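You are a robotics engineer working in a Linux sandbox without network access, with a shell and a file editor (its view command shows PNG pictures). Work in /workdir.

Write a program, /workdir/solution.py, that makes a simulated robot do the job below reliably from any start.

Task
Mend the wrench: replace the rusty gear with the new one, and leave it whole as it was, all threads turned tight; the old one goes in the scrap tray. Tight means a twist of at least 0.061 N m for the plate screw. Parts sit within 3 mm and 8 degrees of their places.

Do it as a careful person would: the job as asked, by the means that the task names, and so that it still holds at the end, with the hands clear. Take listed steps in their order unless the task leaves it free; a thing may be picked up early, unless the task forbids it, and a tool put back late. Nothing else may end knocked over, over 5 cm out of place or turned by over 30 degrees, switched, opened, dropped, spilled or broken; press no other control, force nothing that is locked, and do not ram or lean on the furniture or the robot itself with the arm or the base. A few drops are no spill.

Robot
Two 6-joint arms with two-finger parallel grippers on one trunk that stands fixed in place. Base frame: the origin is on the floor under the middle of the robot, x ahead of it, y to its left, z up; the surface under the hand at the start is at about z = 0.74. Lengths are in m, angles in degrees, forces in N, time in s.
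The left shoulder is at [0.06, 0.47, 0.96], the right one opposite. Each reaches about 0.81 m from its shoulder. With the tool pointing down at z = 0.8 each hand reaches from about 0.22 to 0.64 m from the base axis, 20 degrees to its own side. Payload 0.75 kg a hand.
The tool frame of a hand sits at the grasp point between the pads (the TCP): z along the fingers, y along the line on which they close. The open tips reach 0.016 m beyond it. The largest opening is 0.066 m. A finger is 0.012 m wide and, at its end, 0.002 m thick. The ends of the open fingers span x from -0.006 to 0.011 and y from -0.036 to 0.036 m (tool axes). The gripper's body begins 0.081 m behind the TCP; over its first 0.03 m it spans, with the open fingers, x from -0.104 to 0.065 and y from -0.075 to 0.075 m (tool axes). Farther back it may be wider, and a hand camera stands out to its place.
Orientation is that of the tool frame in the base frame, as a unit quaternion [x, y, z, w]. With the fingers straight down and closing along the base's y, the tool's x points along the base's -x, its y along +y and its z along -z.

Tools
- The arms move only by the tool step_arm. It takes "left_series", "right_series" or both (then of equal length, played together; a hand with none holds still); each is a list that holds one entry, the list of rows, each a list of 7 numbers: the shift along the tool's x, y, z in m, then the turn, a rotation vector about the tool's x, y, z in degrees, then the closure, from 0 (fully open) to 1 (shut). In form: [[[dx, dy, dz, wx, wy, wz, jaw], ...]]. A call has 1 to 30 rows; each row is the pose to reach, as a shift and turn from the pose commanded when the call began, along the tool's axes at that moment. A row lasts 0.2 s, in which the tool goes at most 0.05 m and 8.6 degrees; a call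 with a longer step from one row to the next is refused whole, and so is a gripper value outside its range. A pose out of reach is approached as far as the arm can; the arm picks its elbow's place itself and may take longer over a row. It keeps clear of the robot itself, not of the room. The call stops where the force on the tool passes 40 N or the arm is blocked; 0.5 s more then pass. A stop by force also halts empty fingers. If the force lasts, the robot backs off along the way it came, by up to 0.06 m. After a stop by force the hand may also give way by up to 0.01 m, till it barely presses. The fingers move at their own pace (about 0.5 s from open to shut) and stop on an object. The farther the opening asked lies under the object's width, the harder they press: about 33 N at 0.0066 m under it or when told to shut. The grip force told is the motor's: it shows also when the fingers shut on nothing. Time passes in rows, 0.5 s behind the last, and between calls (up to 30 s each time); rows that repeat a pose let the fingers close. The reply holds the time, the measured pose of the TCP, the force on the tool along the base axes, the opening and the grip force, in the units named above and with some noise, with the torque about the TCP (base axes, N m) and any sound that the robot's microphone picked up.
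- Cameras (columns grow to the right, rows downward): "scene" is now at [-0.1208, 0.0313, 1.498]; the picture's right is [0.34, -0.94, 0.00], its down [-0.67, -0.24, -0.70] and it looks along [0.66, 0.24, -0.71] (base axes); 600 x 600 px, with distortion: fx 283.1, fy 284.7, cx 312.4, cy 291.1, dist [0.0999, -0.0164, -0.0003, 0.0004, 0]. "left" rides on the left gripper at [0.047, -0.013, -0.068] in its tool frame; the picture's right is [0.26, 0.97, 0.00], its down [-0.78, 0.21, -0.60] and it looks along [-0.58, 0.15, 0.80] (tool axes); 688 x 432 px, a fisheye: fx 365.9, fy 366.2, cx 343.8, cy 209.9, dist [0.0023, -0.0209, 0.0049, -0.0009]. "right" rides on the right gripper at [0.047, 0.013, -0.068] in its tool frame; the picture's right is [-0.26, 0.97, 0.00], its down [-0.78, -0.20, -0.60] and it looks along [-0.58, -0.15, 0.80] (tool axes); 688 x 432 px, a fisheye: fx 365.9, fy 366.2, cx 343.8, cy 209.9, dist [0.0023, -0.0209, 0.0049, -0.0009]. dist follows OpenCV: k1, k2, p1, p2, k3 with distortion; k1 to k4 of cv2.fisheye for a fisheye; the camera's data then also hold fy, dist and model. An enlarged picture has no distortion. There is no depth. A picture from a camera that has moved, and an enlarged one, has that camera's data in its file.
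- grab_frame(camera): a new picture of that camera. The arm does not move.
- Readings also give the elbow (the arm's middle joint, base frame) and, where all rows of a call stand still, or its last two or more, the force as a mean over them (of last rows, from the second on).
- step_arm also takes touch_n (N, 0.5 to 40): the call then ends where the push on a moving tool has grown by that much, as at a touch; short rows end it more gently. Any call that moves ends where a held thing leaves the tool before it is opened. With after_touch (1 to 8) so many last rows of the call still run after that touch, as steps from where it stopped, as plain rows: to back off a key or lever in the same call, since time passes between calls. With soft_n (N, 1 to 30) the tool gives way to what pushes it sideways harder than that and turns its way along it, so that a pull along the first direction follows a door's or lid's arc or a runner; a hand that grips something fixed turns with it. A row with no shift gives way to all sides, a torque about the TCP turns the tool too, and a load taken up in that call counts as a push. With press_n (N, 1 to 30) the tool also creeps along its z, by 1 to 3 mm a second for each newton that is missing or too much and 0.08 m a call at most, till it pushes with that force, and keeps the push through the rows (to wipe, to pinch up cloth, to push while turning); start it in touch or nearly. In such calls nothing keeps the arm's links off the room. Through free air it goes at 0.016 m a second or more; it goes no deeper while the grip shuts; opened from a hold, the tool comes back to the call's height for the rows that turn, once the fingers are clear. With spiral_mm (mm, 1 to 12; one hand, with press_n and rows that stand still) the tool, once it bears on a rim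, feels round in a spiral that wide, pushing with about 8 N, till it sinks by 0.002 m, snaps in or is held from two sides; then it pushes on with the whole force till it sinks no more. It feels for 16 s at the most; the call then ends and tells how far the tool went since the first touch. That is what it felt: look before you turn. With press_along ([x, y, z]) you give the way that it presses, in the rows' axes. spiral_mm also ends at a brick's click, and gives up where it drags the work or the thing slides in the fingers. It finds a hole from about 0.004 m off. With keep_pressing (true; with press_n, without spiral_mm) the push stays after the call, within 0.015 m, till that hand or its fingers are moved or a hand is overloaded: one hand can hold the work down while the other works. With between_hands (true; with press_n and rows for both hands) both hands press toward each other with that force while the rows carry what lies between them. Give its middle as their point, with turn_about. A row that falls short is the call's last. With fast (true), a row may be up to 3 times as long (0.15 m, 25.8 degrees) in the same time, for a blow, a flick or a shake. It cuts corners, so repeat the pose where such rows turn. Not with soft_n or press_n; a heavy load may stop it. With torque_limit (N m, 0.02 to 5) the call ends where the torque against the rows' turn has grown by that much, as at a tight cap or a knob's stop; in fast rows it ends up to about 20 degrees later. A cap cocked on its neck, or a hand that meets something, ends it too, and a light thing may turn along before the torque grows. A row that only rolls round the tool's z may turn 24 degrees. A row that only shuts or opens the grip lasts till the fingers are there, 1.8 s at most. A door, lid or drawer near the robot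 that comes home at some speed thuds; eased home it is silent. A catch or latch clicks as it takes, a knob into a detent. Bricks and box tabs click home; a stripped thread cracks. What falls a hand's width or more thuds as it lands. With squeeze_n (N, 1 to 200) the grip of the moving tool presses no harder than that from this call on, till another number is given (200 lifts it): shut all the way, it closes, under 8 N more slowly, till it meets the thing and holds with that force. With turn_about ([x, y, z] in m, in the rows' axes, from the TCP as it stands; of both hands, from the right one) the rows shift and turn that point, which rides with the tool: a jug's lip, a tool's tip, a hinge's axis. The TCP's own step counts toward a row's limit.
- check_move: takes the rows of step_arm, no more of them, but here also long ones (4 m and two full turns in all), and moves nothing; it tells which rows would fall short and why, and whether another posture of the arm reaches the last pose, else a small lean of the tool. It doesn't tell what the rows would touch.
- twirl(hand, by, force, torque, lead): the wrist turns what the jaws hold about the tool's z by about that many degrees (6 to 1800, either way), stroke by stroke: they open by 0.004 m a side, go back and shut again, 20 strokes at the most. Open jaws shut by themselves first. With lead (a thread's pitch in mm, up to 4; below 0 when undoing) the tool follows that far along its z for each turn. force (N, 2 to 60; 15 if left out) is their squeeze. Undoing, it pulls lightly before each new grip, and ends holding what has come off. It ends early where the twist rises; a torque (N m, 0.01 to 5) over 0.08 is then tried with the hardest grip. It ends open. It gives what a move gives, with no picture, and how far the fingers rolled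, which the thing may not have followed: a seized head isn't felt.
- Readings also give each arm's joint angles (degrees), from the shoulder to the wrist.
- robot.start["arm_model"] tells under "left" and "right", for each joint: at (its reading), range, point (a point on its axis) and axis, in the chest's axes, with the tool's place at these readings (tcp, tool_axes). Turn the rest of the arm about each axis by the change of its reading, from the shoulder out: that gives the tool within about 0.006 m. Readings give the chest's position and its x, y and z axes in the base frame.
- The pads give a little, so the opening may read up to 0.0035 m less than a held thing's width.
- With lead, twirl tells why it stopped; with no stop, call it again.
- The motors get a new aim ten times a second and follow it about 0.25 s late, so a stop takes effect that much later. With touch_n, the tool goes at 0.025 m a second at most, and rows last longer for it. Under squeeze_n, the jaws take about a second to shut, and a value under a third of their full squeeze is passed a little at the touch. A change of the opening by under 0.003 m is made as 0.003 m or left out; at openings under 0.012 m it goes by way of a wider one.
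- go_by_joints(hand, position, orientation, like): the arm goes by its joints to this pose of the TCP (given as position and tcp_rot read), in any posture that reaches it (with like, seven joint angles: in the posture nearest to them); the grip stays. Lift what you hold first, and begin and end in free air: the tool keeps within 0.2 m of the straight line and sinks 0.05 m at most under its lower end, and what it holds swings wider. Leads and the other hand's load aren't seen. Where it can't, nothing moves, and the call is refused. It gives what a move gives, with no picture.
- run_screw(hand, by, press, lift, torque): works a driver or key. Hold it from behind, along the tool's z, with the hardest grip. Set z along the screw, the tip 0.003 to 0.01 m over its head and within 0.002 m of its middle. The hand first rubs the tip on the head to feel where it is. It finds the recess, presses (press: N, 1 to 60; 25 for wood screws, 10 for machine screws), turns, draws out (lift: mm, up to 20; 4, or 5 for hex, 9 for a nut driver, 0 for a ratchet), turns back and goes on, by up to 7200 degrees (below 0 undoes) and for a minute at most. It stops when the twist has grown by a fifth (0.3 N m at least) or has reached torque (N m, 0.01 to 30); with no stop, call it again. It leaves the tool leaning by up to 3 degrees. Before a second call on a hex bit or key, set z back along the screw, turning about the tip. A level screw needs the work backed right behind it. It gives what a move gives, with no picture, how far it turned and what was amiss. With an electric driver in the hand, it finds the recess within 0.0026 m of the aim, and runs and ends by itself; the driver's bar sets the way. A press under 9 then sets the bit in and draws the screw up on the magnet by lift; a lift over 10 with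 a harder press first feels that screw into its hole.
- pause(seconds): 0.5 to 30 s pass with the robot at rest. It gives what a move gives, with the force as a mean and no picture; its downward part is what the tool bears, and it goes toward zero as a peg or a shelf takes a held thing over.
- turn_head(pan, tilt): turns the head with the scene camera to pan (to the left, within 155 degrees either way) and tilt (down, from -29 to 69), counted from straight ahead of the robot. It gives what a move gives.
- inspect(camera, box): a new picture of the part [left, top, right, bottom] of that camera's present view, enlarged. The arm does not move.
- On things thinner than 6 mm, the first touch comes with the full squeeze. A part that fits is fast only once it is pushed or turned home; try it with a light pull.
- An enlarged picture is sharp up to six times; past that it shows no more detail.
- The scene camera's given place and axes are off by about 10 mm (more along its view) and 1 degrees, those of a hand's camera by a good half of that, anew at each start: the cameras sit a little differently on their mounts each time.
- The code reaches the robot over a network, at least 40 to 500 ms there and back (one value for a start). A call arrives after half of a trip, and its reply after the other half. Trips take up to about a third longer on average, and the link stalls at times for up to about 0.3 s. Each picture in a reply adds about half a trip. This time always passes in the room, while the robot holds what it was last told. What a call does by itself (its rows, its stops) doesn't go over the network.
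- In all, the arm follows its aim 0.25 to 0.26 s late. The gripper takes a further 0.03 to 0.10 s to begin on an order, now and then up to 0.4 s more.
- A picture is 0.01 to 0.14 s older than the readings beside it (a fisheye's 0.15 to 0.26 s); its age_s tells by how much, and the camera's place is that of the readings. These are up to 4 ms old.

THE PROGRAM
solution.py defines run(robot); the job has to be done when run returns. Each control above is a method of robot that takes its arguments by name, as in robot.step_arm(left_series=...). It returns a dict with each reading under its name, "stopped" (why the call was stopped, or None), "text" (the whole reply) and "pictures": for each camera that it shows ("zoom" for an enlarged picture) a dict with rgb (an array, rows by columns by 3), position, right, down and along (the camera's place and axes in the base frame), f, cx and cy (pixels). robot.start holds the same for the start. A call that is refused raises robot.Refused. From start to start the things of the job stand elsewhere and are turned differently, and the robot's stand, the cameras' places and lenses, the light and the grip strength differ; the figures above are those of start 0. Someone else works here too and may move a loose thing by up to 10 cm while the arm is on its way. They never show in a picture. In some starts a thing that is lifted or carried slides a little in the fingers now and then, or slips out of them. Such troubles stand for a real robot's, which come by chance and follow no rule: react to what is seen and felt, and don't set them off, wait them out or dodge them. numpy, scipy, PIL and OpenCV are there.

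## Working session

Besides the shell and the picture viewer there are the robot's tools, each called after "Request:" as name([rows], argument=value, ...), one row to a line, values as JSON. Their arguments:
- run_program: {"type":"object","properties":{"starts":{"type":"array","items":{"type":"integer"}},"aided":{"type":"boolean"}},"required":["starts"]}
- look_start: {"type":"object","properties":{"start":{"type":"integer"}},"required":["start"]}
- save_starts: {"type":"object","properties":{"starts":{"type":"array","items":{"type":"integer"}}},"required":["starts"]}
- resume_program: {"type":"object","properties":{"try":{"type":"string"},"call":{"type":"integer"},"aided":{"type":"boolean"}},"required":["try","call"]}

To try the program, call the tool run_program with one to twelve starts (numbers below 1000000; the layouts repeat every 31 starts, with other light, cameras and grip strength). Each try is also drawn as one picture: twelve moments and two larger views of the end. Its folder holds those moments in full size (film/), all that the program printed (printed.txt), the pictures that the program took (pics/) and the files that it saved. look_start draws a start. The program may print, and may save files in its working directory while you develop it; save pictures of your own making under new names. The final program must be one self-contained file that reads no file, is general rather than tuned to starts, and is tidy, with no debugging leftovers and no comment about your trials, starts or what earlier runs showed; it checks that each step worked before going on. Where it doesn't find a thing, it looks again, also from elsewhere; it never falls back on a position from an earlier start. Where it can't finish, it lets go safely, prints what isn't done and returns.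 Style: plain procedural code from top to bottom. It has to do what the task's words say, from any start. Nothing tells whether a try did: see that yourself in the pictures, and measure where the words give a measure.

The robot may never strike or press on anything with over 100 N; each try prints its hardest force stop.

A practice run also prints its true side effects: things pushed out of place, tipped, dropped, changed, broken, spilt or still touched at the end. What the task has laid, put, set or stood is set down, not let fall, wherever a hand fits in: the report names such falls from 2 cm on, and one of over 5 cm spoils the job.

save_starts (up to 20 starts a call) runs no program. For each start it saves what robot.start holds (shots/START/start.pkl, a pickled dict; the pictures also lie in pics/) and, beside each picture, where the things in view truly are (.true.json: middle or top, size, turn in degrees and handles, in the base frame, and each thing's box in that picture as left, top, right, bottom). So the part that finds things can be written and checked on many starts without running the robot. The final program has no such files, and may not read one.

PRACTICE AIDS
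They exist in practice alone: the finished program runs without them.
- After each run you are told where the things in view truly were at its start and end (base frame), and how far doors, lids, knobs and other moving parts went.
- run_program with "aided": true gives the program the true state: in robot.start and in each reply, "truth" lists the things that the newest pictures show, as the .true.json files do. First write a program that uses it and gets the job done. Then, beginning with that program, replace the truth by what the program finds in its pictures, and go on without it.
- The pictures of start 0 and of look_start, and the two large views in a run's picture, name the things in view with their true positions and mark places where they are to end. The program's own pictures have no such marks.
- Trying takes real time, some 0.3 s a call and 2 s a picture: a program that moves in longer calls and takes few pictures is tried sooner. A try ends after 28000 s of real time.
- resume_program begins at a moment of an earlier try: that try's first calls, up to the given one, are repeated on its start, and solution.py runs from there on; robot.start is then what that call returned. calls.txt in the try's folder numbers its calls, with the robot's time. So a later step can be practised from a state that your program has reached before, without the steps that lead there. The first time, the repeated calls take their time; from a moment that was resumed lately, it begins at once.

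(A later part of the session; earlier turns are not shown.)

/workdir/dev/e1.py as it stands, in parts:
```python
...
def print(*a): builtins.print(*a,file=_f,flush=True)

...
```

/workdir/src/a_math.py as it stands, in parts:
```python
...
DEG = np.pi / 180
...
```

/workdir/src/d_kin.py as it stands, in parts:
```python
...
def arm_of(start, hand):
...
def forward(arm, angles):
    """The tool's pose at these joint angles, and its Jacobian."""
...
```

```bash
cd /workdir && ls runs | tail -8; grep -n "" runs/023_start6/log.txt | sed -n '/===== lever/,$p' | cut -c1-215 | sed -n 1,130p
```

```text
019_start3
020_start3
021_start0
021_start6
022_start0
023_start0
023_start3
023_start6
70:[55] ===== lever t 76.9 slack [ 0.   -0.5   0.43 -0.07 -0.27 -0.08]
71:[56]    truth ratchet pawl (1 -29 6) y0 t0; gear (78 -23 0) y-89 t0; plate (0 -18 28) y0 t0; plate screw (12 -50 20) y0 t0; lever (-10 99 0) y-90 t0; rusty gear (0 0 6) y0 t0; scrap tray (75 215 0) y0 t0; wrench 
72:[56] CHECKPOINT lever
73:[56] >> reach_screw near screw -160 
74:[57] glide miss [ 2.7 -1.5 -1.5] t 79.2 tool [ 1.07 99.96 87.5  -0.4  -0.59 -0.2 ] lag [-0.   -0.6  -1.28 -0.02  0.57 -0.18] F [-0.1, 0.4, -4.7] T [0.0, -0.13, -0.02] w 0.0234 0.1
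75:[59] glide miss [ 0.  -2.2  3.7] t 86.9 tool [-12.95 -47.73  82.3    0.89   0.09 151.1 ] lag [ 0.31  0.17 -0.28  0.32 -0.23 -0.2 ] F [-12.4, 13.3, 0.5] T [-0.11, -0.04, 0.12] w 0.0234 0.0
76:[60] glide miss [ 0.4 -1.   5.6] t 88.3 tool [-13.35 -48.7   74.65   0.3    0.03 151.5 ] lag [ 0.16 -1.36  0.04  0.36 -0.05  0.41] F [14.4, -15.0, -2.3] T [0.08, 0.05, -0.07] w 0.0234 0.0
77:[61] glide miss [-0.5 -0.3  1.2] t 89.7 tool [-12.48 -49.48  69.14   0.33  -0.07 151.5 ] lag [ 0.06 -0.3   0.84  0.54 -0.72  0.24] F [-10.9, 13.0, 0.5] T [-0.07, 0.0, -0.03] w 0.0157 0.0
78:[62] steer miss [ 1.9 -2.8 -4.4] t 91.2 tool [-14.62 -47.22  55.17   1.23   0.74 151.5 ] lag [ 0.03 -0.21  0.76  0.32 -0.66  0.08] F [-8.19, 8.61, 1.77] T [-0.06, -0.11, 0.01] w 0.0157 0.1
79:[63] steer miss [ 0.4 -0.8  0.2] t 92.6 tool [-13.21 -49.09  50.6    0.68   0.28 151.5 ] lag [-0.   -0.17  0.45  0.33 -0.13  0.08] F [2.47, -2.36, 1.33] T [0.06, 0.12, 0.05] w 0.0157 0.0
80:[63] >> stroke near screw -320 
81:[64] roll t 94.0 tool [-13.21 -49.09  50.6    0.68   0.28 151.5 ] lag [-0.   -0.17  0.45  0.33 -0.13 -0.06] F [5.1, -5.0, 0.6] T [0.07, 0.09, 0.01] w 0.0157 0.0
82:[65] roll t 98.2 tool [-13.4  -46.59  51.13   1.31   0.89 111.3 ] lag [ 0.16 -0.58  1.35  0.31 -1.51  0.26] F [8.8, -7.3, 7.0] T [0.2, 0.22, -0.11] w 0.0063 27.5
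83:[65] >> stroke near screw -320 
84:[66] roll t 102.4 tool [-11.99 -47.23  49.71   0.96   0.51 152.3 ] lag [ 0.2  -0.53  0.98  0.36 -0.68 -0.54] F [-8.8, 9.5, 0.7] T [-0.08, -0.08, 0.11] w 0.0164 0.0
85:[67] steer miss [-0.6 -2.1  0.5] t 103.9 tool [-12.18 -47.73  49.78   0.77   0.57 151.8 ] lag [ 0.27 -0.55  1.04  0.56 -0.81 -0.4 ] F [-5.19, 5.8, 0.63] T [0.04, -0.05, 0.08] w 0.0164 0.0
86:[68] steer miss [-0.8 -1.5 -0.1] t 105.3 tool [-12.03 -48.38  50.4    0.67   0.54 151.8 ] lag [ 0.31 -0.67  1.39  0.63 -1.04 -0.51] F [-10.59, 11.53, 0.48] T [-0.04, -0.17, 0.07] w 0.0164 0.1
87:[69] steer miss [-0.6 -0.6  0. ] t 106.7 tool [-12.26 -49.18  50.3    0.58   0.41 151.7 ] lag [ 0.28 -0.71  1.46  0.73 -0.78 -0.58] F [1.69, -1.48, 1.14] T [0.14, 0.04, 0.02] w 0.0164 0.0
88:[70] relax t 107.7 tool [ -9.53 -52.65  55.07  -0.16  -0.21 151.4 ] lag [-0.02 -0.85  0.94  0.36 -0.76 -0.01] F [-8.6, 9.8, -0.4] T [-0.11, 0.0, -0.01] w 0.0164 0.0
89:[71] roll t 111.9 tool [ -8.9  -53.7   57.67  -0.41  -0.31 111.2 ] lag [-0.01 -0.82  1.38  0.27 -0.98  0.27] F [-6.1, 6.5, 1.2] T [0.11, 0.03, -0.13] w 0.0 20.4
90:[71] >> stroke near screw -320 
91:[72] roll t 116.1 tool [ -8.22 -53.45  56.49  -0.36  -0.57 152.1 ] lag [-0.02 -0.81  1.13  0.49 -0.6  -0.37] F [-1.9, 0.1, -0.3] T [-0.05, -0.1, 0.06] w 0.0161 0.0
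92:[73] steer miss [-0.6  0.2 -3.2] t 117.6 tool [-12.16 -50.01  53.49   0.47   0.53 151.5 ] lag [ 0.02 -0.02  0.73  0.41 -0.11 -0.24] F [1.44, -1.39, 2.3] T [0.12, 0.03, 0.05] w 0.0161 0.0
93:[74] steer miss [ 0.7 -0.7  1.9] t 119.0 tool [-13.35 -49.19  48.35   0.85   0.88 151.5 ] lag [ 0.01 -0.42  0.91  0.46 -0.67 -0.25] F [-10.96, 11.75, 1.03] T [0.01, -0.02, 0.06] w 0.0161 0.2
94:[75] steer miss [-0.5  0.   1.4] t 120.4 tool [-12.3  -49.86  48.87   0.67   0.61 151.4 ] lag [ 0.03 -1.95  1.21  0.48 -0.61 -0.22] F [11.4, -12.28, -2.92] T [-0.03, 0.07, -0.04] w 0.0161 0.1
95:[76] steer miss [-0.1 -0.3  1.4] t 121.9 tool [-12.63 -49.62  48.87   0.79   0.67 151.4 ] lag [ 0.02 -2.2   1.43  0.55 -0.67 -0.22] F [7.22, -6.72, -4.01] T [-0.1, -0.05, -0.03] w 0.0161 0.1
96:[77] steer miss [ 0.6 -1.1  1. ] t 123.3 tool [-13.29 -48.84  49.28   0.97   0.9  151.5 ] lag [ 0.04 -2.41  1.66  0.5  -1.03 -0.19] F [2.68, -2.75, -4.55] T [-0.1, -0.04, -0.02] w 0.0161 0.0
97:[78] relax t 124.3 tool [-11.25 -50.9   52.69   0.49   0.4  151.4 ] lag [-0.01 -1.    0.57  0.52 -0.54 -0.26] F [-6.0, 6.3, -1.5] T [-0.02, 0.07, -0.03] w 0.0161 0.1
98:[79] step_arm STOP stopped in row 4 (left hand): the held thing left the tool; the commanded pose is now the measured one []
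99:[79] roll t 126.4 tool [ -10.61  -52.14   55.03    0.17    0.24 -151.3 ] lag [ 0.02  0.06 -0.13 -0.06  0.11  0.03] F [2.4, -4.4, 0.6] T [-0.03, 0.09, 0.07] w 0.0 21.8
100:[79] << stroke stopped in row 4 (left hand): the held thing left the tool; the commanded pose is now the measured one
101:[79] >> stroke near screw -320 
102:[80] roll t 128.4 tool [-10.22 -53.12  56.52  -0.05   0.21 151.4 ] lag [ 0.02  0.01  0.27 -0.18 -0.06  0.1 ] F [6.3, -6.9, 1.0] T [0.11, 0.01, 0.09] w 0.0161 0.1
103:[81] steer miss [ 2.1 -1.9 -0.5] t 129.9 tool [-14.65 -48.14  50.81   1.26   1.45 151.3 ] lag [ 0.06  0.49 -0.19 -0.22 -0.1   0.24] F [-5.3, 6.02, 1.26] T [-0.12, -0.08, 0.01] w 0.0161 0.1
104:[82] steer miss [-0.2  0.4 -0.4] t 131.3 tool [-12.44 -50.3   50.65   0.81   0.89 151.3 ] lag [ 0.05  0.11  0.53 -0.13 -0.49  0.33] F [-1.55, 1.94, 1.45] T [0.08, 0.09, -0.01] w 0.0161 0.0
105:[83] relax t 132.3 tool [-11.49 -51.31  56.27   0.79   0.88 151.3 ] lag [ 0.   -0.6   1.89 -0.11 -1.32  0.07] F [-11.9, 12.4, 0.6] T [-0.08, -0.05, 0.0] w 0.0161 0.1
106:[84] roll t 136.5 tool [-13.76 -51.34  55.04   0.72   0.93 110.6 ] lag [-0.13  0.01  0.44 -0.2  -0.47  0.62] F [-8.9, 9.0, 0.5] T [-0.13, -0.02, -0.08] w 0.0 22.6
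107:[84] >> stroke near screw -320 
108:[85] roll t 140.7 tool [-13.51 -51.23  51.36   0.62   0.7  151.9 ] lag [-0.14  0.08 -0.41 -0.09  0.54  0.05] F [7.4, -8.8, -0.9] T [0.07, 0.11, 0.1] w 0.0161 0.1
109:[86] steer miss [ 0.3 -0.3 -0.4] t 142.2 tool [-13.01 -49.61  50.71   0.99   0.64 151.7 ] lag [-0.14  0.21 -0.27 -0.09 -0.12 -0.1 ] F [-7.04, 7.08, -0.39] T [-0.09, -0.07, 0.13] w 0.0161 0.0
110:[87] relax t 143.2 tool [-13.73 -49.1   48.59   1.03   0.69 151.7 ] lag [-0.02 -0.27 -0.28 -0.1   0.6   0.08] F [12.7, -14.3, -0.7] T [-0.03, 0.09, 0.07] w 0.0161 0.1
111:[88] roll t 147.4 tool [-12.76 -48.33  49.27   1.     0.71 111.3 ] lag [ 0.12 -0.25 -0.18 -0.14  0.49  0.57] F [-5.0, 4.5, -0.1] T [-0.27, -0.19, -0.06] w 0.007 28.5
112:[88] >> stroke near screw -320 
113:[89] roll t 151.4 tool [-12.6  -47.22  49.28   1.11   0.75 151.9 ] lag [ 0.19 -0.11 -0.46 -0.09  0.53  0.2 ] F [10.1, -9.7, -1.3] T [0.1, 0.03, 0.11] w 0.0157 0.0
114:[90] steer miss [-1.4  0.3 -3.5] t 152.8 tool [-11.39 -50.04  53.79   0.24   0.38 151.5 ] lag [ 0.24 -0.81 -0.18 -0.02  0.07  0.15] F [7.61, -7.98, -3.28] T [-0.02, -0.14, 0.06] w 0.0157 0.0
115:[91] steer miss [-0.2  0.1 -1.5] t 154.2 tool [-12.53 -49.89  51.83   0.37   0.76 151.5 ] lag [ 0.28  0.31  0.14 -0.18 -0.01  0.15] F [-8.23, 8.99, 1.14] T [0.06, -0.04, 0.05] w 0.0157 0.0
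116:[92] steer miss [ 0.4 -0.4  2.1] t 155.6 tool [-13.13 -49.41  48.17   0.4    0.78 151.5 ] lag [ 0.32  0.38 -0.39 -0.22  0.6   0.18] F [6.97, -6.49, 3.29] T [0.0, -0.09, 0.05] w 0.0157 0.1
117:[93] steer miss [2.  0.1 1.5] t 157.1 tool [-14.68 -49.97  48.76   0.62   0.86 151.3 ] lag [ 0.18 -1.26 -0.15 -0.18 -0.15  0.21] F [1.23, -0.71, -4.34] T [-0.14, -0.02, 0.02] w 0.0157 0.0
118:[94] steer miss [-0.5  0.5 -2.3] t 158.5 tool [-12.35 -50.32  52.62   0.57   0.23 151.3 ] lag [ 0.15 -1.3   0.39 -0.05 -0.3   0.29] F [7.62, -7.07, -3.54] T [0.03, 0.13, -0.1] w 0.0157 0.1
119:[95] relax t 159.5 tool [-13.84 -48.7   52.61   0.94   0.6  151.3 ] lag [ 0.01 -0.21  0.04 -0.18 -0.22  0.17] F [-6.5, 7.0, -0.7] T [-0.09, -0.05, 0.0] w 0.0157 0.0
120:[96] roll t 163.8 tool [-12.85 -48.97  53.41   0.73   0.37 110.6 ] lag [ 0.05 -0.08 -0.07 -0.15  0.06  0.95] F [-9.0, 8.5, 0.5] T [-0.1, -0.12, -0.09] w 0.0063 28.2
121:[96] >> stroke near screw -320 
122:[97] roll t 167.9 tool [-11.95 -48.8   52.12   0.63   0.17 152.6 ] lag [ 0.1  -0.06 -0.35 -0.06  0.54 -0.23] F [6.6, -6.3, 0.3] T [0.07, 0.02, 0.11] w 0.0164 0.0
123:[98] steer miss [-0.7  0.  -1.9] t 169.4 tool [-12.15 -49.79  52.23   0.4    0.18 151.7 ] lag [ 0.09  0.39 -0.21  0.05  0.13 -0.24] F [-3.62, 4.04, 0.94] T [0.1, 0.01, 0.1] w 0.0164 0.1
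124:[99] steer miss [ 0.3 -0.1 -1.4] t 170.8 tool [-13.04 -49.7   51.67   0.56   0.55 151.4 ] lag [ 0.08  0.22  0.37 -0.1  -0.44  0.02] F [-10.9, 10.99, 1.06] T [-0.02, -0.12, 0.07] w 0.0164 0.0
125:[100] steer miss [ 0.7 -0.3  2.1] t 172.3 tool [-13.47 -49.49  48.16   0.5    0.56 151.4 ] lag [ 0.08  0.28 -0.14 -0.16  0.44  0.06] F [7.7, -8.09, 3.37] T [0.03, 0.0, 0.06] w 0.0161 0.1
126:[101] steer miss [ 0.2 -0.5 -1.3] t 173.7 tool [-13.05 -49.23  51.6    0.25   0.16 151.4 ] lag [ 0.09 -0.59 -0.96 -0.05  0.6   0.08] F [13.35, -13.92, -3.34] T [0.03, 0.13, 0.12] w 0.0164 0.1
127:[102] steer miss [-1.2  1.2 -0. ] t 175.1 tool [-11.83 -50.76  50.35  -0.2   -0.25 151.3 ] lag [ 0.07  0.61 -1.12 -0.03  0.86  0.15] F [3.75, -3.89, 0.27] T [0.05, 0.06, 0.12] w 0.0164 0.1
128:[103] relax t 176.1 tool [-11.86 -50.72  51.24  -0.15  -0.23 151.3 ] lag [-0.   -0.09 -0.67 -0.07  0.09  0.02] F [-4.9, 5.3, -2.1] T [-0.03, 0.02, 0.08] w 0.0164 0.1
129:[104] roll t 180.4 tool [-12.02 -51.16  51.83  -0.11  -0.01 110.7 ] lag [ 0.   -0.36 -0.01 -0.21 -0.48  0.71] F [9.7, -9.6, 1.7] T [0.15, 0.22, -0.09] w 0.007 27.6
130:[104] >> stroke near screw -320 
131:[105] roll t 184.4 tool [-10.76 -51.43  52.27  -0.23  -0.46 152.2 ] lag [-0.01 -0.22 -0.21  0.05 -0.03 -0.09] F [-6.1, 8.1, -0.5] T [-0.02, -0.11, 0.1] w 0.0161 0.1
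132:[106] steer miss [ 0.8 -0.4  0.8] t 185.8 tool [-13.56 -49.41  49.48   0.41   0.49 151.2 ] lag [ 0.    0.29  0.09 -0.17 -0.2   0.31] F [-9.11, 9.22, 1.61] T [-0.13, -0.04, -0.01] w 0.0161 0.0
133:[107] steer miss [ 0.4 -0.2  0.7] t 187.2 tool [-13.27 -49.51  49.62   0.25   0.16 151.2 ] lag [-0.03 -0.73 -0.53 -0.03  0.54  0.36] F [11.4, -12.25, -2.74] T [0.01, 0.1, 0.05] w 0.0161 0.0
134:[108] relax t 188.2 tool [-13.16 -49.61  49.82   0.23   0.15 151.2 ] lag [ 0.   -0.12 -0.9  -0.08  0.04  0.08] F [-4.1, 4.7, -2.5] T [-0.01, 0.03, 0.06] w 0.0161 0.1
135:[109] roll t 192.4 tool [-12.65 -49.54  50.53   0.27   0.16 110.7 ] lag [ 0.04 -0.23 -0.54 -0.07 -0.24  0.57] F [-13.4, 14.2, 0.4] T [-0.14, -0.04, -0.1] w 0.0073 28.1
136:[109] >> stroke near screw -320 
137:[110] roll t 196.6 tool [ -9.7  -52.61  54.12  -0.47  -0.59 152.2 ] lag [ 0.03 -0.22  0.14 -0.02  0.12 -0.22] F [4.3, -4.8, -0.1] T [0.02, 0.1, 0.07] w 0.0164 0.0
138:[111] steer miss [ 0.3 -0.7 -0.1] t 198.1 tool [-13.15 -49.09  50.41   0.4    0.24 151.6 ] lag [ 0.02  0.71 -0.55  0.03  0.62 -0.12] F [2.69, -2.86, 1.36] T [0.09, 0.11, 0.08] w 0.0164 0.0
139:[112] relax t 199.1 tool [-12.03 -50.36  52.64   0.09   0.04 151.2 ] lag [ 0.02 -0.12 -0.6  -0.13 -0.    0.39] F [-5.7, 6.5, -1.2] T [0.04, 0.07, 0.01] w 0.0164 0.1
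140:[113] roll t 203.3 tool [-12.15 -50.63  53.4    0.05   0.15 110.8 ] lag [ 0.03 -0.18 -0.33 -0.24 -0.26  0.87] F [5.2, -6.8, -0.1] T [0.11, 0.15, -0.1] w 0.0066 28.2
141:[113] >> stroke near screw -320 
142:[114] roll t 207.5 tool [-10.7  -51.17  55.75  -0.03  -0.17 152.4 ] lag [ 0.04 -0.18  0.13 -0.06 -0.44 -0.02] F [-1.1, 1.0, 0.2] T [0.01, 0.04, 0.11] w 0.0157 0.0
143:[115] steer miss [ 0.3 -0.4 -2.3] t 208.9 tool [-13.14 -49.41  52.59   0.37   0.42 151.4 ] lag [ 0.04  0.66 -0.35 -0.08  0.3   0.1 ] F [4.59, -5.67, 0.74] T [-0.04, -0.13, 0.12] w 0.0157 0.0
144:[116] steer miss [ 0.2 -0.  -0.7] t 210.3 tool [-12.95 -49.81  50.97   0.54   0.59 151.3 ] lag [ 0.04  0.2   0.63 -0.1  -0.84  0.18] F [-11.66, 11.72, 1.3] T [0.0, -0.14, 0.1] w 0.0157 0.2
145:[117] relax t 211.4 tool [-13.43 -49.29  49.17   0.67   0.64 151.2 ] lag [-0.02 -0.41 -0.19 -0.02  0.24  0.17] F [5.4, -6.1, -2.1] T [-0.1, 0.02, 0.08] w 0.0157 0.2
146:[118] roll t 215.6 tool [-12.75 -47.99  49.96   0.67   0.7  110.8 ] lag [ 0.13 -0.22 -0.43 -0.06  0.24  0.67] F [0.9, -1.0, -1.1] T [-0.13, -0.09, -0.09] w 0.007 28.3
147:[119] set_jaws t 217.1 tool [-12.65 -47.9   49.96   0.67   0.69 110.9 ] lag [ 0.14 -0.22 -0.43 -0.05  0.24  0.59] F [0.9, 0.09, -1.43] T [-0.05, 0.04, -0.04] w 0.0161 0.0
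148:[119] >> reach_screw far screw -160 
149:[120] steer miss [0.6 0.6 6. ] t 218.5 tool [-13.26 -48.44  58.26   0.46   0.64 110.9 ] lag [ 0.1  -0.98 -0.46 -0.17  0.13  0.17] F [4.07, -4.49, -4.31] T [-0.05, -0.11, 0.02] w 0.0161 0.1
150:[121] steer miss [ 0.8  0.2 -3.7] t 219.9 tool [-13.53 -48.05  67.99   0.34   0.55 110.9 ] lag [ 0.1  -0.75 -0.57 -0.29 -0.01  0.22] F [4.98, -5.97, -3.94] T [0.08, 0.01, 0.0] w 0.0161 0.2
151:[124] glide miss [ 0.9 -1.7  4.2] t 231.5 tool [  9.69 -47.38  66.07  -2.06  -1.65 153.  ] lag [-0.21 -0.84 -0.24 -0.13  0.16  0.1 ] F [8.5, -9.0, -1.9] T [0.09, 0.06, 0.11] w 0.0161 0.1
152:[125] steer miss [ -0.2   0.3 -16.7] t 232.9 tool [ 10.72 -49.22  67.    -2.58  -1.91 153.1 ] lag [-0.14 -0.78 -0.19 -0.31  0.11  0.47] F [4.91, -5.26, -2.3] T [0.12, 0.04, -0.1] w 0.0161 0.0
153:[126] steer miss [ 0.6 -0.5 -7. ] t 234.3 tool [ 10.08 -48.58  57.75  -2.05  -1.4  153.1 ] lag [-0.08  0.15  0.45 -0.35 -0.5   0.52] F [-9.65, 9.8, 1.44] T [-0.02, 0.02, -0.1] w 0.0161 0.1
154:[127] steer miss [ 0.5 -2.2 -1.8] t 235.7 tool [ 10.13 -47.05  52.64  -1.57  -1.43 153.  ] lag [-0.03  0.25  0.12 -0.04 -0.2   0.61] F [-9.49, 9.87, 1.65] T [-0.14, -0.02, -0.02] w 0.0161 0.1
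155:[128] steer miss [ 0.5 -1.  -0.1] t 237.1 tool [ 10.19 -48.14  50.94  -1.88  -1.34 153.1 ] lag [ 0.05  0.21  0.23 -0.3  -0.49  0.62] F [-12.11, 12.18, 1.44] T [0.16, 0.05, -0.09] w 0.0161 0.0
156:[128] >> stroke far screw -320 
157:[129] roll t 238.5 tool [ 10.19 -48.14  50.94  -1.88  -1.34 153.1 ] lag [ 0.05  0.21  0.23 -0.3  -0.49  0.86] F [-12.7, 12.3, 2.2] T [0.1, 0.04, -0.13] w 0.0161 0.1
158:[130] steer miss [ 0.  -0.6 -0.8] t 239.9 tool [ 10.59 -48.52  51.13  -1.98  -1.47 153.3 ] lag [ 0.12  0.24  0.21 -0.28 -0.35  0.54] F [-12.27, 12.26, 0.88] T [-0.03, -0.11, -0.08] w 0.0161 0.1
159:[131] steer miss [-0.  -0.5 -0.6] t 241.4 tool [ 10.67 -48.6   50.93  -1.97  -1.46 153.3 ] lag [ 0.19  0.25  0.33 -0.31 -0.51  0.53] F [-12.82, 13.3, 0.8] T [-0.11, -0.02, -0.04] w 0.0161 0.0
160:[132] relax t 242.5 tool [ 12.05 -50.17  55.17  -2.13  -1.64 153.4 ] lag [-0.02 -0.85  1.53 -0.21 -1.16  0.49] F [-4.8, 4.6, -0.5] T [0.05, 0.07, -0.05] w 0.0161 0.1
161:[133] roll t 246.8 tool [ 13.54 -47.47  53.28  -2.18  -1.67 113.5 ] lag [ 0.27 -0.45  0.37 -0.23 -0.34  0.61] F [-6.2, 7.0, -0.7] T [0.0, 0.02, -0.06] w 0.0 21.4
162:[133] >> stroke far screw -320 
163:[134] roll t 251.0 tool [ 13.34 -47.64  51.85  -2.27  -1.69 154.2 ] lag [ 0.27 -0.41  0.02 -0.29  0.04  0.07] F [4.8, -5.3, -2.1] T [-0.01, -0.05, 0.11] w 0.0161 0.0
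164:[135] steer miss [-0.4  0.6 -2.5] t 252.4 tool [ 11.01 -49.63  52.83  -2.34  -1.46 153.5 ] lag [ 0.21  0.26  0.22 -0.15 -0.34  0.07] F [-6.25, 6.64, 0.42] T [-0.08, -0.06, 0.08] w 0.0161 0.1
165:[136] steer miss [-0.5 -0.9 -0.8] t 253.8 tool [ 11.13 -48.23  51.12  -1.92  -1.46 153.3 ] lag [ 0.3   0.29  0.22 -0.19 -0.33  0.25] F [-9.15, 9.44, 1.56] T [-0.12, -0.05, 0.01] w 0.0161 0.1
166:[137] steer miss [ 0.  -0.4 -0.4] t 255.2 tool [ 10.63 -48.84  50.65  -1.81  -1.42 153.2 ] lag [ 0.29  0.12  0.63 -0.12 -0.67  0.24] F [-12.5, 13.39, 1.29] T [-0.08, -0.05, -0.01] w 0.0161 0.1
167:[138] relax t 256.2 tool [ 10.33 -48.46  48.52  -1.83  -1.44 153.2 ] lag [ 0.   -0.37 -0.05 -0.21  0.33  0.31] F [13.1, -12.2, 1.4] T [0.09, 0.14, 0.04] w 0.0161 0.1
168:[139] roll t 260.4 tool [ 11.09 -49.03  49.75  -1.89  -1.52 112.9 ] lag [ 0.02 -0.57  0.58 -0.2  -0.01  0.59] F [8.3, -8.8, 0.8] T [-0.03, -0.06, -0.11] w 0.0066 28.0
169:[139] >> stroke far screw -320 
170:[140] roll t 264.6 tool [  9.78 -50.04  52.27  -1.98  -1.58 153.7 ] lag [-0.14 -0.15  0.23 -0.21  0.03  0.1 ] F [8.6, -8.0, 0.1] T [0.11, 0.02, 0.06] w 0.0157 0.1
171:[141] steer miss [-0.9  1.1 -1.4] t 265.9 tool [ 11.41 -50.25  51.63  -2.08  -2.06 153.  ] lag [-0.14  0.32  0.07 -0.23  0.25  0.38] F [0.29, -0.67, 0.94] T [0.03, 0.08, 0.05] w 0.0157 0.0
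172:[142] steer miss [-0.1 -0.   1.8] t 267.4 tool [ 10.61 -49.16  48.5   -1.87  -1.91 153.  ] lag [-0.14  0.45 -0.55 -0.2   0.6   0.42] F [6.0, -6.65, 0.73] T [0.03, 0.1, 0.01] w 0.0157 0.1
173:[143] steer miss [-1.7  1.9 -3.8] t 268.8 tool [ 12.1  -50.87  54.04  -2.45  -2.46 153.  ] lag [-0.16 -0.74 -0.66 -0.19  0.64  0.45] F [10.81, -11.11, -2.88] T [0.05, 0.12, -0.05] w 0.0157 0.1
174:[144] steer miss [ 0.9 -0.9 -3.2] t 270.2 tool [  9.62 -48.34  53.46  -1.77  -1.73 153.1 ] lag [-0.15  0.66 -0.8  -0.25 -0.04  0.51] F [-7.05, 6.74, 0.55] T [-0.1, -0.02, -0.07] w 0.0157 0.2
175:[145] steer miss [-0.3  0.5 -2.2] t 271.6 tool [ 10.83 -49.67  52.51  -1.89  -1.88 153.  ] lag [-0.16  0.31  0.1  -0.21 -0.44  0.58] F [-12.43, 12.13, 1.44] T [-0.05, 0.02, -0.1] w 0.0157 0.0
176:[146] relax t 272.7 tool [  9.55 -48.26  52.58  -1.51  -1.48 153.  ] lag [ 0.01 -0.37  0.24 -0.24 -0.37  0.41] F [-6.8, 5.0, -0.3] T [-0.05, -0.02, 0.03] w 0.0157 0.0
177:[147] step_arm STOP stopped in row 16 (left hand): the held thing left the tool; the commanded pose is now the measured one []
178:[147] roll t 277.4 tool [  9.82 -50.78  54.8   -1.91  -1.86 112.9 ] lag [-0.02 -0.05  0.09  0.05 -0.06 -0.  ] F [-2.9, 2.6, 0.6] T [-0.11, -0.09, -0.1] w 0.0 21.6
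179:[147] << stroke stopped in row 16 (left hand): the held thing left the tool; the commanded pose is now the measured one
180:[147] >> stroke far screw -320 
181:[148] roll t 281.6 tool [ 10.89 -51.58  55.73  -2.08  -2.1  153.1 ] lag [-0.01 -0.14  0.44  0.1  -0.03 -0.15] F [6.4, -6.4, 0.7] T [0.06, 0.08, 0.09] w 0.0161 0.1
182:[149] steer miss [ 2.  -1.7  1.6] t 283.0 tool [  8.69 -47.73  48.68  -0.83  -1.26 153.  ] lag [-0.06 -0.02  0.78  0.1  -0.6   0.07] F [-10.57, 10.93, 1.07] T [-0.06, -0.11, -0.01] w 0.0161 0.1
183:[150] steer miss [ 1.5 -1.2  2. ] t 284.5 tool [  9.17 -48.22  48.3   -0.98  -1.43 153.  ] lag [-0.12 -1.22  0.68  0.16 -0.46  0.08] F [12.68, -13.29, -2.13] T [0.09, 0.07, 0.05] w 0.0161 0.1
184:[151] steer miss [ 1.3 -0.5  0.5] t 285.9 tool [  9.25 -48.8   49.78  -1.25  -1.67 153.  ] lag [-0.2  -0.97  0.09  0.17 -0.12  0.11] F [13.72, -14.47, -3.39] T [0.01, 0.07, 0.1] w 0.0161 0.1
185:[152] steer miss [-0.8  1.7 -3.9] t 287.2 tool [ 11.28 -50.95  54.17  -1.77  -2.19 153.  ] lag [-0.28 -0.89  0.77  0.16 -0.59  0.15] F [-0.53, -0.43, -1.88] T [0.08, 0.1, 0.11] w 0.0161 0.1
186:[153] steer miss [ 1.2 -0.8  2. ] t 288.7 tool [  9.31 -48.52  48.33  -1.51  -1.9  153.  ] lag [-0.31  0.95 -1.16  0.13  1.12  0.23] F [6.96, -7.41, 2.64] T [-0.09, -0.17, -0.05] w 0.0157 0.0
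187:[154] relax t 289.7 tool [  9.47 -49.66  48.81  -1.75  -1.94 153.  ] lag [-0.02  0.7  -0.27 -0.01 -0.3   0.02] F [-1.2, 0.4, 3.6] T [0.14, 0.01, 0.03] w 0.0161 0.1
188:[155] roll t 294.0 tool [ 10.87 -49.37  49.01  -1.78  -2.15 112.5 ] lag [ 0.05  0.63 -0.1   0.11 -0.23  0.54] F [3.2, -3.0, 4.2] T [0.1, 0.1, -0.11] w 0.007 28.0
189:[155] >> stroke far screw -320 
190:[156] roll t 298.0 tool [  7.44 -52.34  48.43  -1.67  -1.97 153.2 ] lag [-0.37  0.4   0.26  0.09 -0.57 -0.05] F [-14.0, 11.8, 1.9] T [-0.05, 0.01, 0.09] w 0.0161 0.3
191:[157] steer miss [2.1 3.  1.6] t 299.4 tool [  8.31 -52.23  48.66  -1.66  -2.19 153.1 ] lag [-0.56 -0.01  0.27 -0.32 -0.1   0.05] F [5.87, -8.12, 1.19] T [0.04, 0.1, 0.02] w 0.0157 0.0
192:[158] steer miss [-2.7 -2.   1.8] t 300.9 tool [ 13.12 -47.31  48.48  -1.41  -2.38 153.5 ] lag [-0.2  -0.18  0.24 -0.13 -0.01  0.06] F [5.03, -5.75, -0.47] T [-0.06, 0.03, 0.05] w 0.0161 0.1
193:[159] steer miss [-2.7 -2.   1.9] t 302.4 tool [ 13.07 -47.32  48.36  -1.51  -2.31 153.3 ] lag [-0.14 -0.31  0.12  0.65  0.15 -0.1 ] F [12.32, -12.51, -0.59] T [0.06, -0.11, 0.06] w 0.0161 0.0
194:[160] steer miss [-0.8 -2.3  1.6] t 303.9 tool [ 11.41 -46.94  48.68  -1.77  -1.68 153.2 ] lag [ 0.03 -0.22 -0.36  0.28  0.13  0.14] F [11.35, -10.94, -1.02] T [-0.02, -0.17, 0.03] w 0.0161 0.0
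195:[161] steer miss [-0.9 -0.9 -1.2] t 305.3 tool [ 11.5  -48.23  51.47  -2.05  -1.62 153.2 ] lag [ 0.12 -0.37  0.17  0.28 -0.55  0.08] F [-4.66, 5.23, -1.69] T [-0.07, -0.16, -0.08] w 0.0161 0.0
196:[162] relax t 306.3 tool [ 11.36 -49.    50.66  -2.31  -1.6  153.1 ] lag [ 0.09  0.72 -0.15 -0.01  0.29  0.23] F [-3.5, 3.1, 1.6] T [0.0, -0.08, 0.09] w 0.0161 0.1
197:[163] roll t 310.6 tool [ 11.79 -48.74  50.54  -2.14  -1.57 112.5 ] lag [ 0.1   0.45  0.38  0.1  -0.1   0.72] F [-0.9, 1.8, 6.5] T [0.0, -0.15, -0.11] w 0.007 27.9
198:[163] >> stroke far screw -320 
199:[164] roll t 314.8 tool [  6.94 -51.21  48.34  -1.73  -1.16 153.8 ] lag [-0.4   0.14  0.59  0.1  -0.58 -0.14] F [-11.3, 10.7, 2.0] T [0.05, 0.08, 0.08] w 0.0161 0.0
```

```bash
cd /workdir && cat dev/lib.py; cat > dev/t30.py <<'E'
import sys; sys.path.insert(0,'dev')
from lib import *
import pickle
np.set_printoptions(precision=2, suppress=True, linewidth=200)
for run,s in (('023_start6',6),('023_start0',0),('023_start3',3)):
    start=pickle.load(open(f'shots/{s}/start.pkl','rb'))
    arm=arm_of(start,'left')
    if s==6: print(arm['point'], arm['axis'], arm['tool'])
    rec=pickle.load(open(f'runs/{run}/rec.pkl','rb'))
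    L=[];T=[];N=[];Q=[]
    for n,tag,q,lag,F,Tq,st,h in rec:
        if not 60<n<200: continue
        J=forward(arm,q)[1]; tau=-J.T@np.r_[F,Tq]
        L.append(lag/DEG);T.append(tau);N.append((n,tag));Q.append(q/DEG)
    L=np.array(L);T=np.array(T)
    print(run,'q',np.median(Q,0))
    for j in range(6):
        A=np.c_[L[:,j],np.ones(len(L))]; c=np.linalg.lstsq(A,T[:,j],rcond=None)[0]
        print(j,c,'res',np.std(T[:,j]-A@c).round(3),'sd tau',T[:,j].std().round(3),'sd lag',L[:,j].std().round(2))
    if s==6:
        for i in range(0,60): print(N[i],Q[i][[0,1,2,3,4]],L[i][:5],T[i][:5])
E
python3 dev/t30.py
```

```text
import sys,pickle,json,time,glob
for f in sorted(glob.glob('/workdir/src/*.py')): exec(compile(open(f).read(),f,'exec'))
import os; os.chdir('/tmp'); exec(open('/workdir/dev/devkit.py').read()); os.chdir('/workdir')
sys.path.insert(0,'/workdir/dev')
from geo import save,tile,dots,loadpic
np.set_printoptions(precision=2, suppress=True, linewidth=200)
def log(*a): print(*a)
DEV.verbose=False
DEV.keep=False
def oldfit(run,n): return pickle.load(open(glob.glob(f'/workdir/runs/{run}*/fit_{n:04d}.pkl')[0],'rb'))
def rect(pic,cam,pose,z,x0,x1,y0,y1,res=.1,step=5):
    P=grid(x0*MM,x1*MM,y0*MM,y1*MM,z*MM,res*MM)
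    uv=project(pic,carry(inverse(cam)@pose,P)).astype(np.float32)
    im=cv2.remap((255*(pic['rgb']/255.)**.6).astype(np.uint8),uv,None,cv2.INTER_CUBIC)
    for x in range(int(np.ceil(x0/step))*step,int(x1),step):
        for y in range(int(np.ceil(y0/step))*step,int(y1),step):
            dots(im,[np.array([(y-y0)/res,(x-x0)/res])],(255,255,0) if x==0 or y%25==0 else (0,255,0),1)
    return im

def rundir(run): return glob.glob(f'/workdir/runs/{run}' if '_' in run else f'/workdir/runs/{run}_*')[0]
def loadfit(run,n,k=0):
    d=pickle.load(open(f'{rundir(run)}/fit_{n:04d}_{k}.pkl','rb')); d['pictures']=pickle.load(open(f'{rundir(run)}/pic_{n:04d}.pkl','rb'))
    for name,t in d['things'].items():
        if name.startswith('finger'):
            t['shape']=[p if t['on'] is None else {**p,**piece()} for p in FINGERS[int(name.split()[1])]]
        else: t['shape']=SHAPES.get(name,[])
    return d
def loadcp(run,name):
    n,d=pickle.load(open(f'{rundir(run)}/cp_{name}.pkl','rb')); vars(cell).update(d)
def sheet(ims,cols=3,size=520,labels=None):
    ims=[cv2.resize(im,(size,int(size*im.shape[0]/im.shape[1])),interpolation=cv2.INTER_AREA) for im in ims]
    h=max(im.shape[0] for im in ims); W=np.zeros((h*((len(ims)+cols-1)//cols),cols*size,3),np.uint8)
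    for i,im in enumerate(ims):
        if labels: cv2.putText(im,str(labels[i]),(3,14),0,.5,(255,255,0),1,cv2.LINE_AA)
        W[i//cols*h:i//cols*h+im.shape[0],i%cols*size:(i%cols+1)*size]=im
    cv2.imwrite('/workdir/pics/m.png',W[...,::-1])
[[0.06 0.47 0.91]
 [0.06 0.47 0.96]
 [0.17 0.39 1.23]
 [0.34 0.28 1.21]
 [0.42 0.23 1.2 ]
 [0.42 0.23 1.09]] [[ 0.    0.   -1.  ]
 [ 0.56  0.83  0.  ]
 [ 0.56  0.83  0.  ]
 [-0.82  0.55  0.12]
 [ 0.56  0.83 -0.  ]
 [ 0.02 -0.01  1.  ]] [[-1.    0.   -0.02  0.42]
 [ 0.    1.    0.01  0.23]
 [ 0.02  0.01 -1.    1.  ]
 [ 0.    0.    0.    1.  ]]
023_start6 q [  45.31   61.88   36.63    1.91   80.5  -160.01]
0 [ 1.41 -0.02] res 0.278 sd tau 0.94 sd lag 0.64
1 [1.04 0.42] res 1.949 sd tau 2.052 sd lag 0.62
2 [-1.15  0.25] res 2.612 sd tau 2.7 sd lag 0.59
3 [ 0.65 -0.01] res 0.192 sd tau 0.339 sd lag 0.43
4 [1.95 0.1 ] res 1.949 sd tau 2.183 sd lag 0.5
5 [ 0.11 -0.03] res 0.065 sd tau 0.075 sd lag 0.35
(61, 'glide') [46.85 58.65 39.78  1.63 82.66] [ 0.06 -0.3   0.84  0.54 -0.72] [ 0.42 -2.   -3.93  0.15 -3.33]
(62, 'steer') [46.86 59.93 39.96  1.61 82.41] [ 0.03 -0.21  0.76  0.32 -0.66] [-0.11 -0.67 -2.36  0.02 -2.27]
(63, 'steer') [46.87 60.16 40.39  1.65 81.03] [-0.   -0.17  0.45  0.33 -0.13] [ 0.18  1.18  1.13 -0.03  0.55]
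(64, 'roll') [46.87 60.16 40.39  1.65 81.03] [-0.   -0.17  0.45  0.33 -0.13] [0.23 1.35 1.88 0.03 1.31]
(65, 'roll') [46.71 60.55 39.53  1.7  82.39] [ 0.16 -0.58  1.35  0.31 -1.51] [0.76 5.52 4.57 0.22 1.91]
(66, 'roll') [46.67 60.52 39.86  1.62 81.58] [ 0.2  -0.53  0.98  0.36 -0.68] [ 0.11 -1.53 -2.97  0.02 -2.47]
(67, 'steer') [46.66 60.47 39.94  1.79 81.44] [ 0.27 -0.55  1.04  0.56 -0.81] [ 0.15 -0.86 -1.79  0.09 -1.55]
(68, 'steer') [46.67 60.52 39.72  1.85 81.51] [ 0.31 -0.67  1.39  0.63 -1.04] [ 0.09 -2.04 -3.68  0.14 -2.98]
(69, 'steer') [46.76 60.49 39.8   1.81 81.32] [ 0.28 -0.71  1.46  0.73 -0.78] [0.16 0.88 0.77 0.1  0.31]
(70, 'relax') [46.78 60.59 38.67  1.86 81.38] [-0.02 -0.85  0.94  0.36 -0.76] [ 0.17 -2.14 -3.27  0.03 -2.52]
(71, 'roll') [46.76 60.54 38.27  1.99 81.58] [-0.01 -0.82  1.38  0.27 -0.98] [-0.19 -0.73 -1.94  0.08 -1.89]
(72, 'roll') [46.78 60.55 38.48  1.73 81.22] [-0.02 -0.81  1.13  0.49 -0.6 ] [-0.72 -0.28 -0.32 -0.23 -0.17]
(73, 'steer') [46.75 60.54 39.08  1.98 81.98] [ 0.02 -0.02  0.73  0.41 -0.11] [0.12 1.54 1.06 0.05 0.28]
(74, 'steer') [46.78 61.04 39.08  1.97 82.  ] [ 0.01 -0.42  0.91  0.46 -0.67] [-0.01 -1.95 -3.75  0.03 -3.21]
(75, 'steer') [46.77 61.05 38.96  1.9  81.8 ] [ 0.03 -1.95  1.21  0.48 -0.61] [ 0.01  0.94  3.35 -0.08  3.34]
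(76, 'steer') [46.79 61.07 38.93  1.86 81.94] [ 0.02 -2.2   1.43  0.55 -0.67] [ 0.42 -0.66  1.43  0.12  2.1 ]
(77, 'steer') [46.78 61.05 38.9   1.9  82.28] [ 0.04 -2.41  1.66  0.5  -1.03] [ 0.05 -1.93 -0.24  0.    0.9 ]
(78, 'relax') [46.78 61.01 38.29  1.86 82.23] [-0.01 -1.    0.57  0.52 -0.54] [-0.12 -2.25 -2.63 -0.05 -1.76]
(79, 'roll') [46.78 60.98 37.91  1.94 82.34] [ 0.02  0.06 -0.13 -0.06  0.11] [-0.63  1.05  1.33 -0.36  0.93]
(80, 'roll') [46.78 60.99 37.6   2.1  82.42] [ 0.02  0.01  0.27 -0.18 -0.06] [0.08 1.91 2.49 0.01 1.78]
(81, 'steer') [46.76 61.2  38.31  2.11 83.31] [ 0.06  0.49 -0.19 -0.22 -0.1 ] [ 0.1  -0.39 -1.49  0.03 -1.47]
(82, 'steer') [46.78 61.45 37.82  2.01 82.83] [ 0.05  0.11  0.53 -0.13 -0.49] [ 0.09  0.33 -0.31  0.02 -0.62]
(83, 'relax') [46.77 61.67 36.3   2.01 84.1 ] [ 0.   -0.6   1.89 -0.11 -1.32] [-0.22 -2.16 -3.88 -0.04 -3.34]
(84, 'roll') [46.9  61.04 37.8   2.14 83.23] [-0.13  0.01  0.44 -0.2  -0.47] [-0.38 -1.53 -2.85 -0.12 -2.42]
(85, 'roll') [46.92 60.99 38.59  2.   82.24] [-0.14  0.08 -0.41 -0.09  0.54] [-0.17  1.14  2.48 -0.18  2.17]
(86, 'steer') [46.87 61.02 38.67  1.7  82.37] [-0.14  0.21 -0.27 -0.09 -0.12] [-0.1  -1.68 -2.49 -0.08 -1.87]
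(87, 'relax') [46.89 60.9  39.31  1.71 81.91] [-0.02 -0.27 -0.28 -0.1   0.6 ] [-0.11  2.59  4.59 -0.21  3.78]
(88, 'roll') [46.75 60.86 39.26  1.78 81.99] [ 0.12 -0.25 -0.18 -0.14  0.49] [-0.42 -0.79 -1.39 -0.14 -1.01]
(89, 'roll') [46.69 60.75 39.49  1.7  81.98] [ 0.19 -0.11 -0.46 -0.09  0.53] [0.59 1.37 3.07 0.16 2.71]
(90, 'steer') [46.68 60.36 39.37  2.02 81.6 ] [ 0.24 -0.81 -0.18 -0.02  0.07] [ 0.17 -0.1   1.92  0.1   2.33]
(91, 'steer') [46.69 60.63 39.21  2.21 81.84] [ 0.28  0.31  0.14 -0.18 -0.01] [ 0.06 -1.25 -2.74  0.1  -2.45]
(92, 'steer') [46.7  60.63 39.92  2.21 81.17] [ 0.32  0.38 -0.39 -0.22  0.6 ] [0.48 3.48 3.43 0.14 1.94]
(93, 'steer') [46.88 60.64 39.81  2.12 81.5 ] [ 0.18 -1.26 -0.15 -0.18 -0.15] [ 0.27 -2.18 -0.79  0.03  0.42]
(94, 'steer') [46.88 60.46 39.4   1.68 81.61] [ 0.15 -1.3   0.39 -0.05 -0.3 ] [ 0.38 -0.56  1.46  0.1   1.98]
(95, 'relax') [46.87 60.31 39.7   1.71 81.98] [ 0.01 -0.21  0.04 -0.18 -0.22] [-0.03 -1.78 -2.51 -0.   -1.8 ]
(96, 'roll') [46.82 60.15 39.86  1.71 81.68] [ 0.05 -0.08 -0.07 -0.15  0.06] [-0.59 -1.46 -2.81 -0.1  -2.32]
(97, 'roll') [46.78 60.16 40.09  1.59 81.22] [ 0.1  -0.06 -0.35 -0.06  0.54] [0.45 1.53 2.33 0.1  1.76]
(98, 'steer') [46.8  60.16 40.07  1.76 81.08] [ 0.09  0.39 -0.21  0.05  0.13] [ 0.14 -0.38 -1.18  0.07 -1.16]
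(99, 'steer') [46.81 60.45 39.6   1.93 81.63] [ 0.08  0.22  0.37 -0.1  -0.44] [-0.28 -1.7  -3.5  -0.01 -3.  ]
(100, 'steer') [46.81 60.46 40.27  1.98 80.91] [ 0.08  0.28 -0.14 -0.16  0.44] [ 0.18  3.71  3.81 -0.01  2.19]
(101, 'steer') [46.8  59.65 41.2   1.85 80.34] [ 0.09 -0.59 -0.96 -0.05  0.6 ] [ 0.36  0.96  3.86 -0.06  3.76]
(102, 'steer') [46.82 59.67 41.4   1.85 79.51] [ 0.07  0.61 -1.12 -0.03  0.86] [ 0.2   0.93  1.39 -0.03  1.  ]
(103, 'relax') [46.82 59.65 41.27  1.84 79.71] [-0.   -0.09 -0.67 -0.07  0.09] [ 0.07 -2.34 -2.46 -0.02 -1.43]
(104, 'roll') [46.81 59.91 40.65  2.01 80.25] [ 0.   -0.36 -0.01 -0.21 -0.48] [0.29 2.85 3.71 0.03 2.46]
(105, 'roll') [46.83 59.79 40.8   1.72 79.83] [-0.01 -0.22 -0.21  0.05 -0.03] [ 0.68 -1.77 -2.63  0.28 -1.92]
(106, 'steer') [46.8  60.17 40.58  1.99 80.79] [ 0.    0.29  0.09 -0.17 -0.2 ] [-0.29 -0.99 -2.72 -0.12 -2.48]
(107, 'steer') [46.83 59.8  41.28  1.85 80.1 ] [-0.03 -0.73 -0.53 -0.03  0.54] [ 0.12  0.98  3.44 -0.09  3.28]
(108, 'relax') [46.83 59.82 41.21  1.85 80.13] [ 0.   -0.12 -0.9  -0.08  0.04] [ 0.15 -2.45 -2.34  0.03 -1.25]
(109, 'roll') [46.79 59.91 40.9   1.87 80.39] [ 0.04 -0.23 -0.54 -0.07 -0.24] [-0.25 -2.7  -4.75 -0.04 -3.78]
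(110, 'roll') [46.81 59.92 40.18  1.79 80.06] [ 0.03 -0.22  0.14 -0.02  0.12] [ 0.02  0.85  1.51 -0.11  1.21]
(111, 'steer') [46.81 59.88 40.97  1.81 80.5 ] [ 0.02  0.71 -0.55  0.03  0.62] [ 0.11  1.26  1.26 -0.05  0.64]
(112, 'relax') [46.8  59.9  40.51  1.88 80.59] [ 0.02 -0.12 -0.6  -0.13 -0.  ] [ 0.13 -2.11 -2.62  0.05 -1.8 ]
(113, 'roll') [46.78 59.93 40.29  2.01 80.82] [ 0.03 -0.18 -0.33 -0.24 -0.26] [-0.55  1.07  1.94 -0.2   1.51]
(114, 'roll') [46.78 59.96 39.78  1.8  81.02] [ 0.04 -0.18  0.13 -0.06 -0.44] [ 0.03 -0.14 -0.35 -0.06 -0.33]
(115, 'steer') [46.78 59.96 40.39  1.97 81.1 ] [ 0.04  0.66 -0.35 -0.08  0.3 ] [-0.14  1.67  2.18 -0.07  1.57]
(116, 'steer') [46.79 60.57 39.51  1.97 81.62] [ 0.04  0.2   0.63 -0.1  -0.84] [-0.29 -1.74 -3.69 -0.   -3.21]
(117, 'relax') [46.81 60.59 39.81  1.92 81.43] [-0.02 -0.41 -0.19 -0.02  0.24] [-0.    0.13  1.52 -0.14  1.7 ]
(118, 'roll') [46.65 60.37 40.09  2.   81.4 ] [ 0.13 -0.22 -0.43 -0.06  0.24] [-0.1  -0.27  0.18 -0.01  0.43]
(119, 'set_jaws') [46.64 60.37 40.09  1.99 81.4 ] [ 0.14 -0.22 -0.43 -0.05  0.24] [ 0.38 -0.73 -0.26  0.1   0.13]
(120, 'steer') [46.69 59.56 40.09  2.09 82.03] [ 0.1  -0.98 -0.46 -0.17  0.13] [-0.01 -1.48  0.38  0.04  1.35]
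023_start0 q [  48.73   51.72   53.52    3.41   72.33 -160.04]
0 [ 0.65 -0.01] res 0.238 sd tau 0.259 sd lag 0.16
1 [0.87 0.61] res 1.131 sd tau 1.214 sd lag 0.5
2 [ 1.64 -1.36] res 1.87 sd tau 1.96 sd lag 0.36
3 [ 0.38 -0.12] res 0.114 sd tau 0.121 sd lag 0.1
4 [1.99 1.47] res 1.286 sd tau 1.402 sd lag 0.28
5 [0.23 0.01] res 0.052 sd tau 0.083 sd lag 0.29
023_start3 q [  51.69   50.84   58.91   -1.09   71.   -160.03]
0 [ 0.72 -0.02] res 0.202 sd tau 0.245 sd lag 0.19
1 [0.68 0.38] res 1.121 sd tau 1.173 sd lag 0.51
2 [ 1.85 -0.83] res 1.897 sd tau 1.97 sd lag 0.29
3 [ 0.15 -0.06] res 0.108 sd tau 0.109 sd lag 0.11
4 [2.17 1.07] res 1.326 sd tau 1.473 sd lag 0.3
5 [0.22 0.02] res 0.052 sd tau 0.079 sd lag 0.27
```

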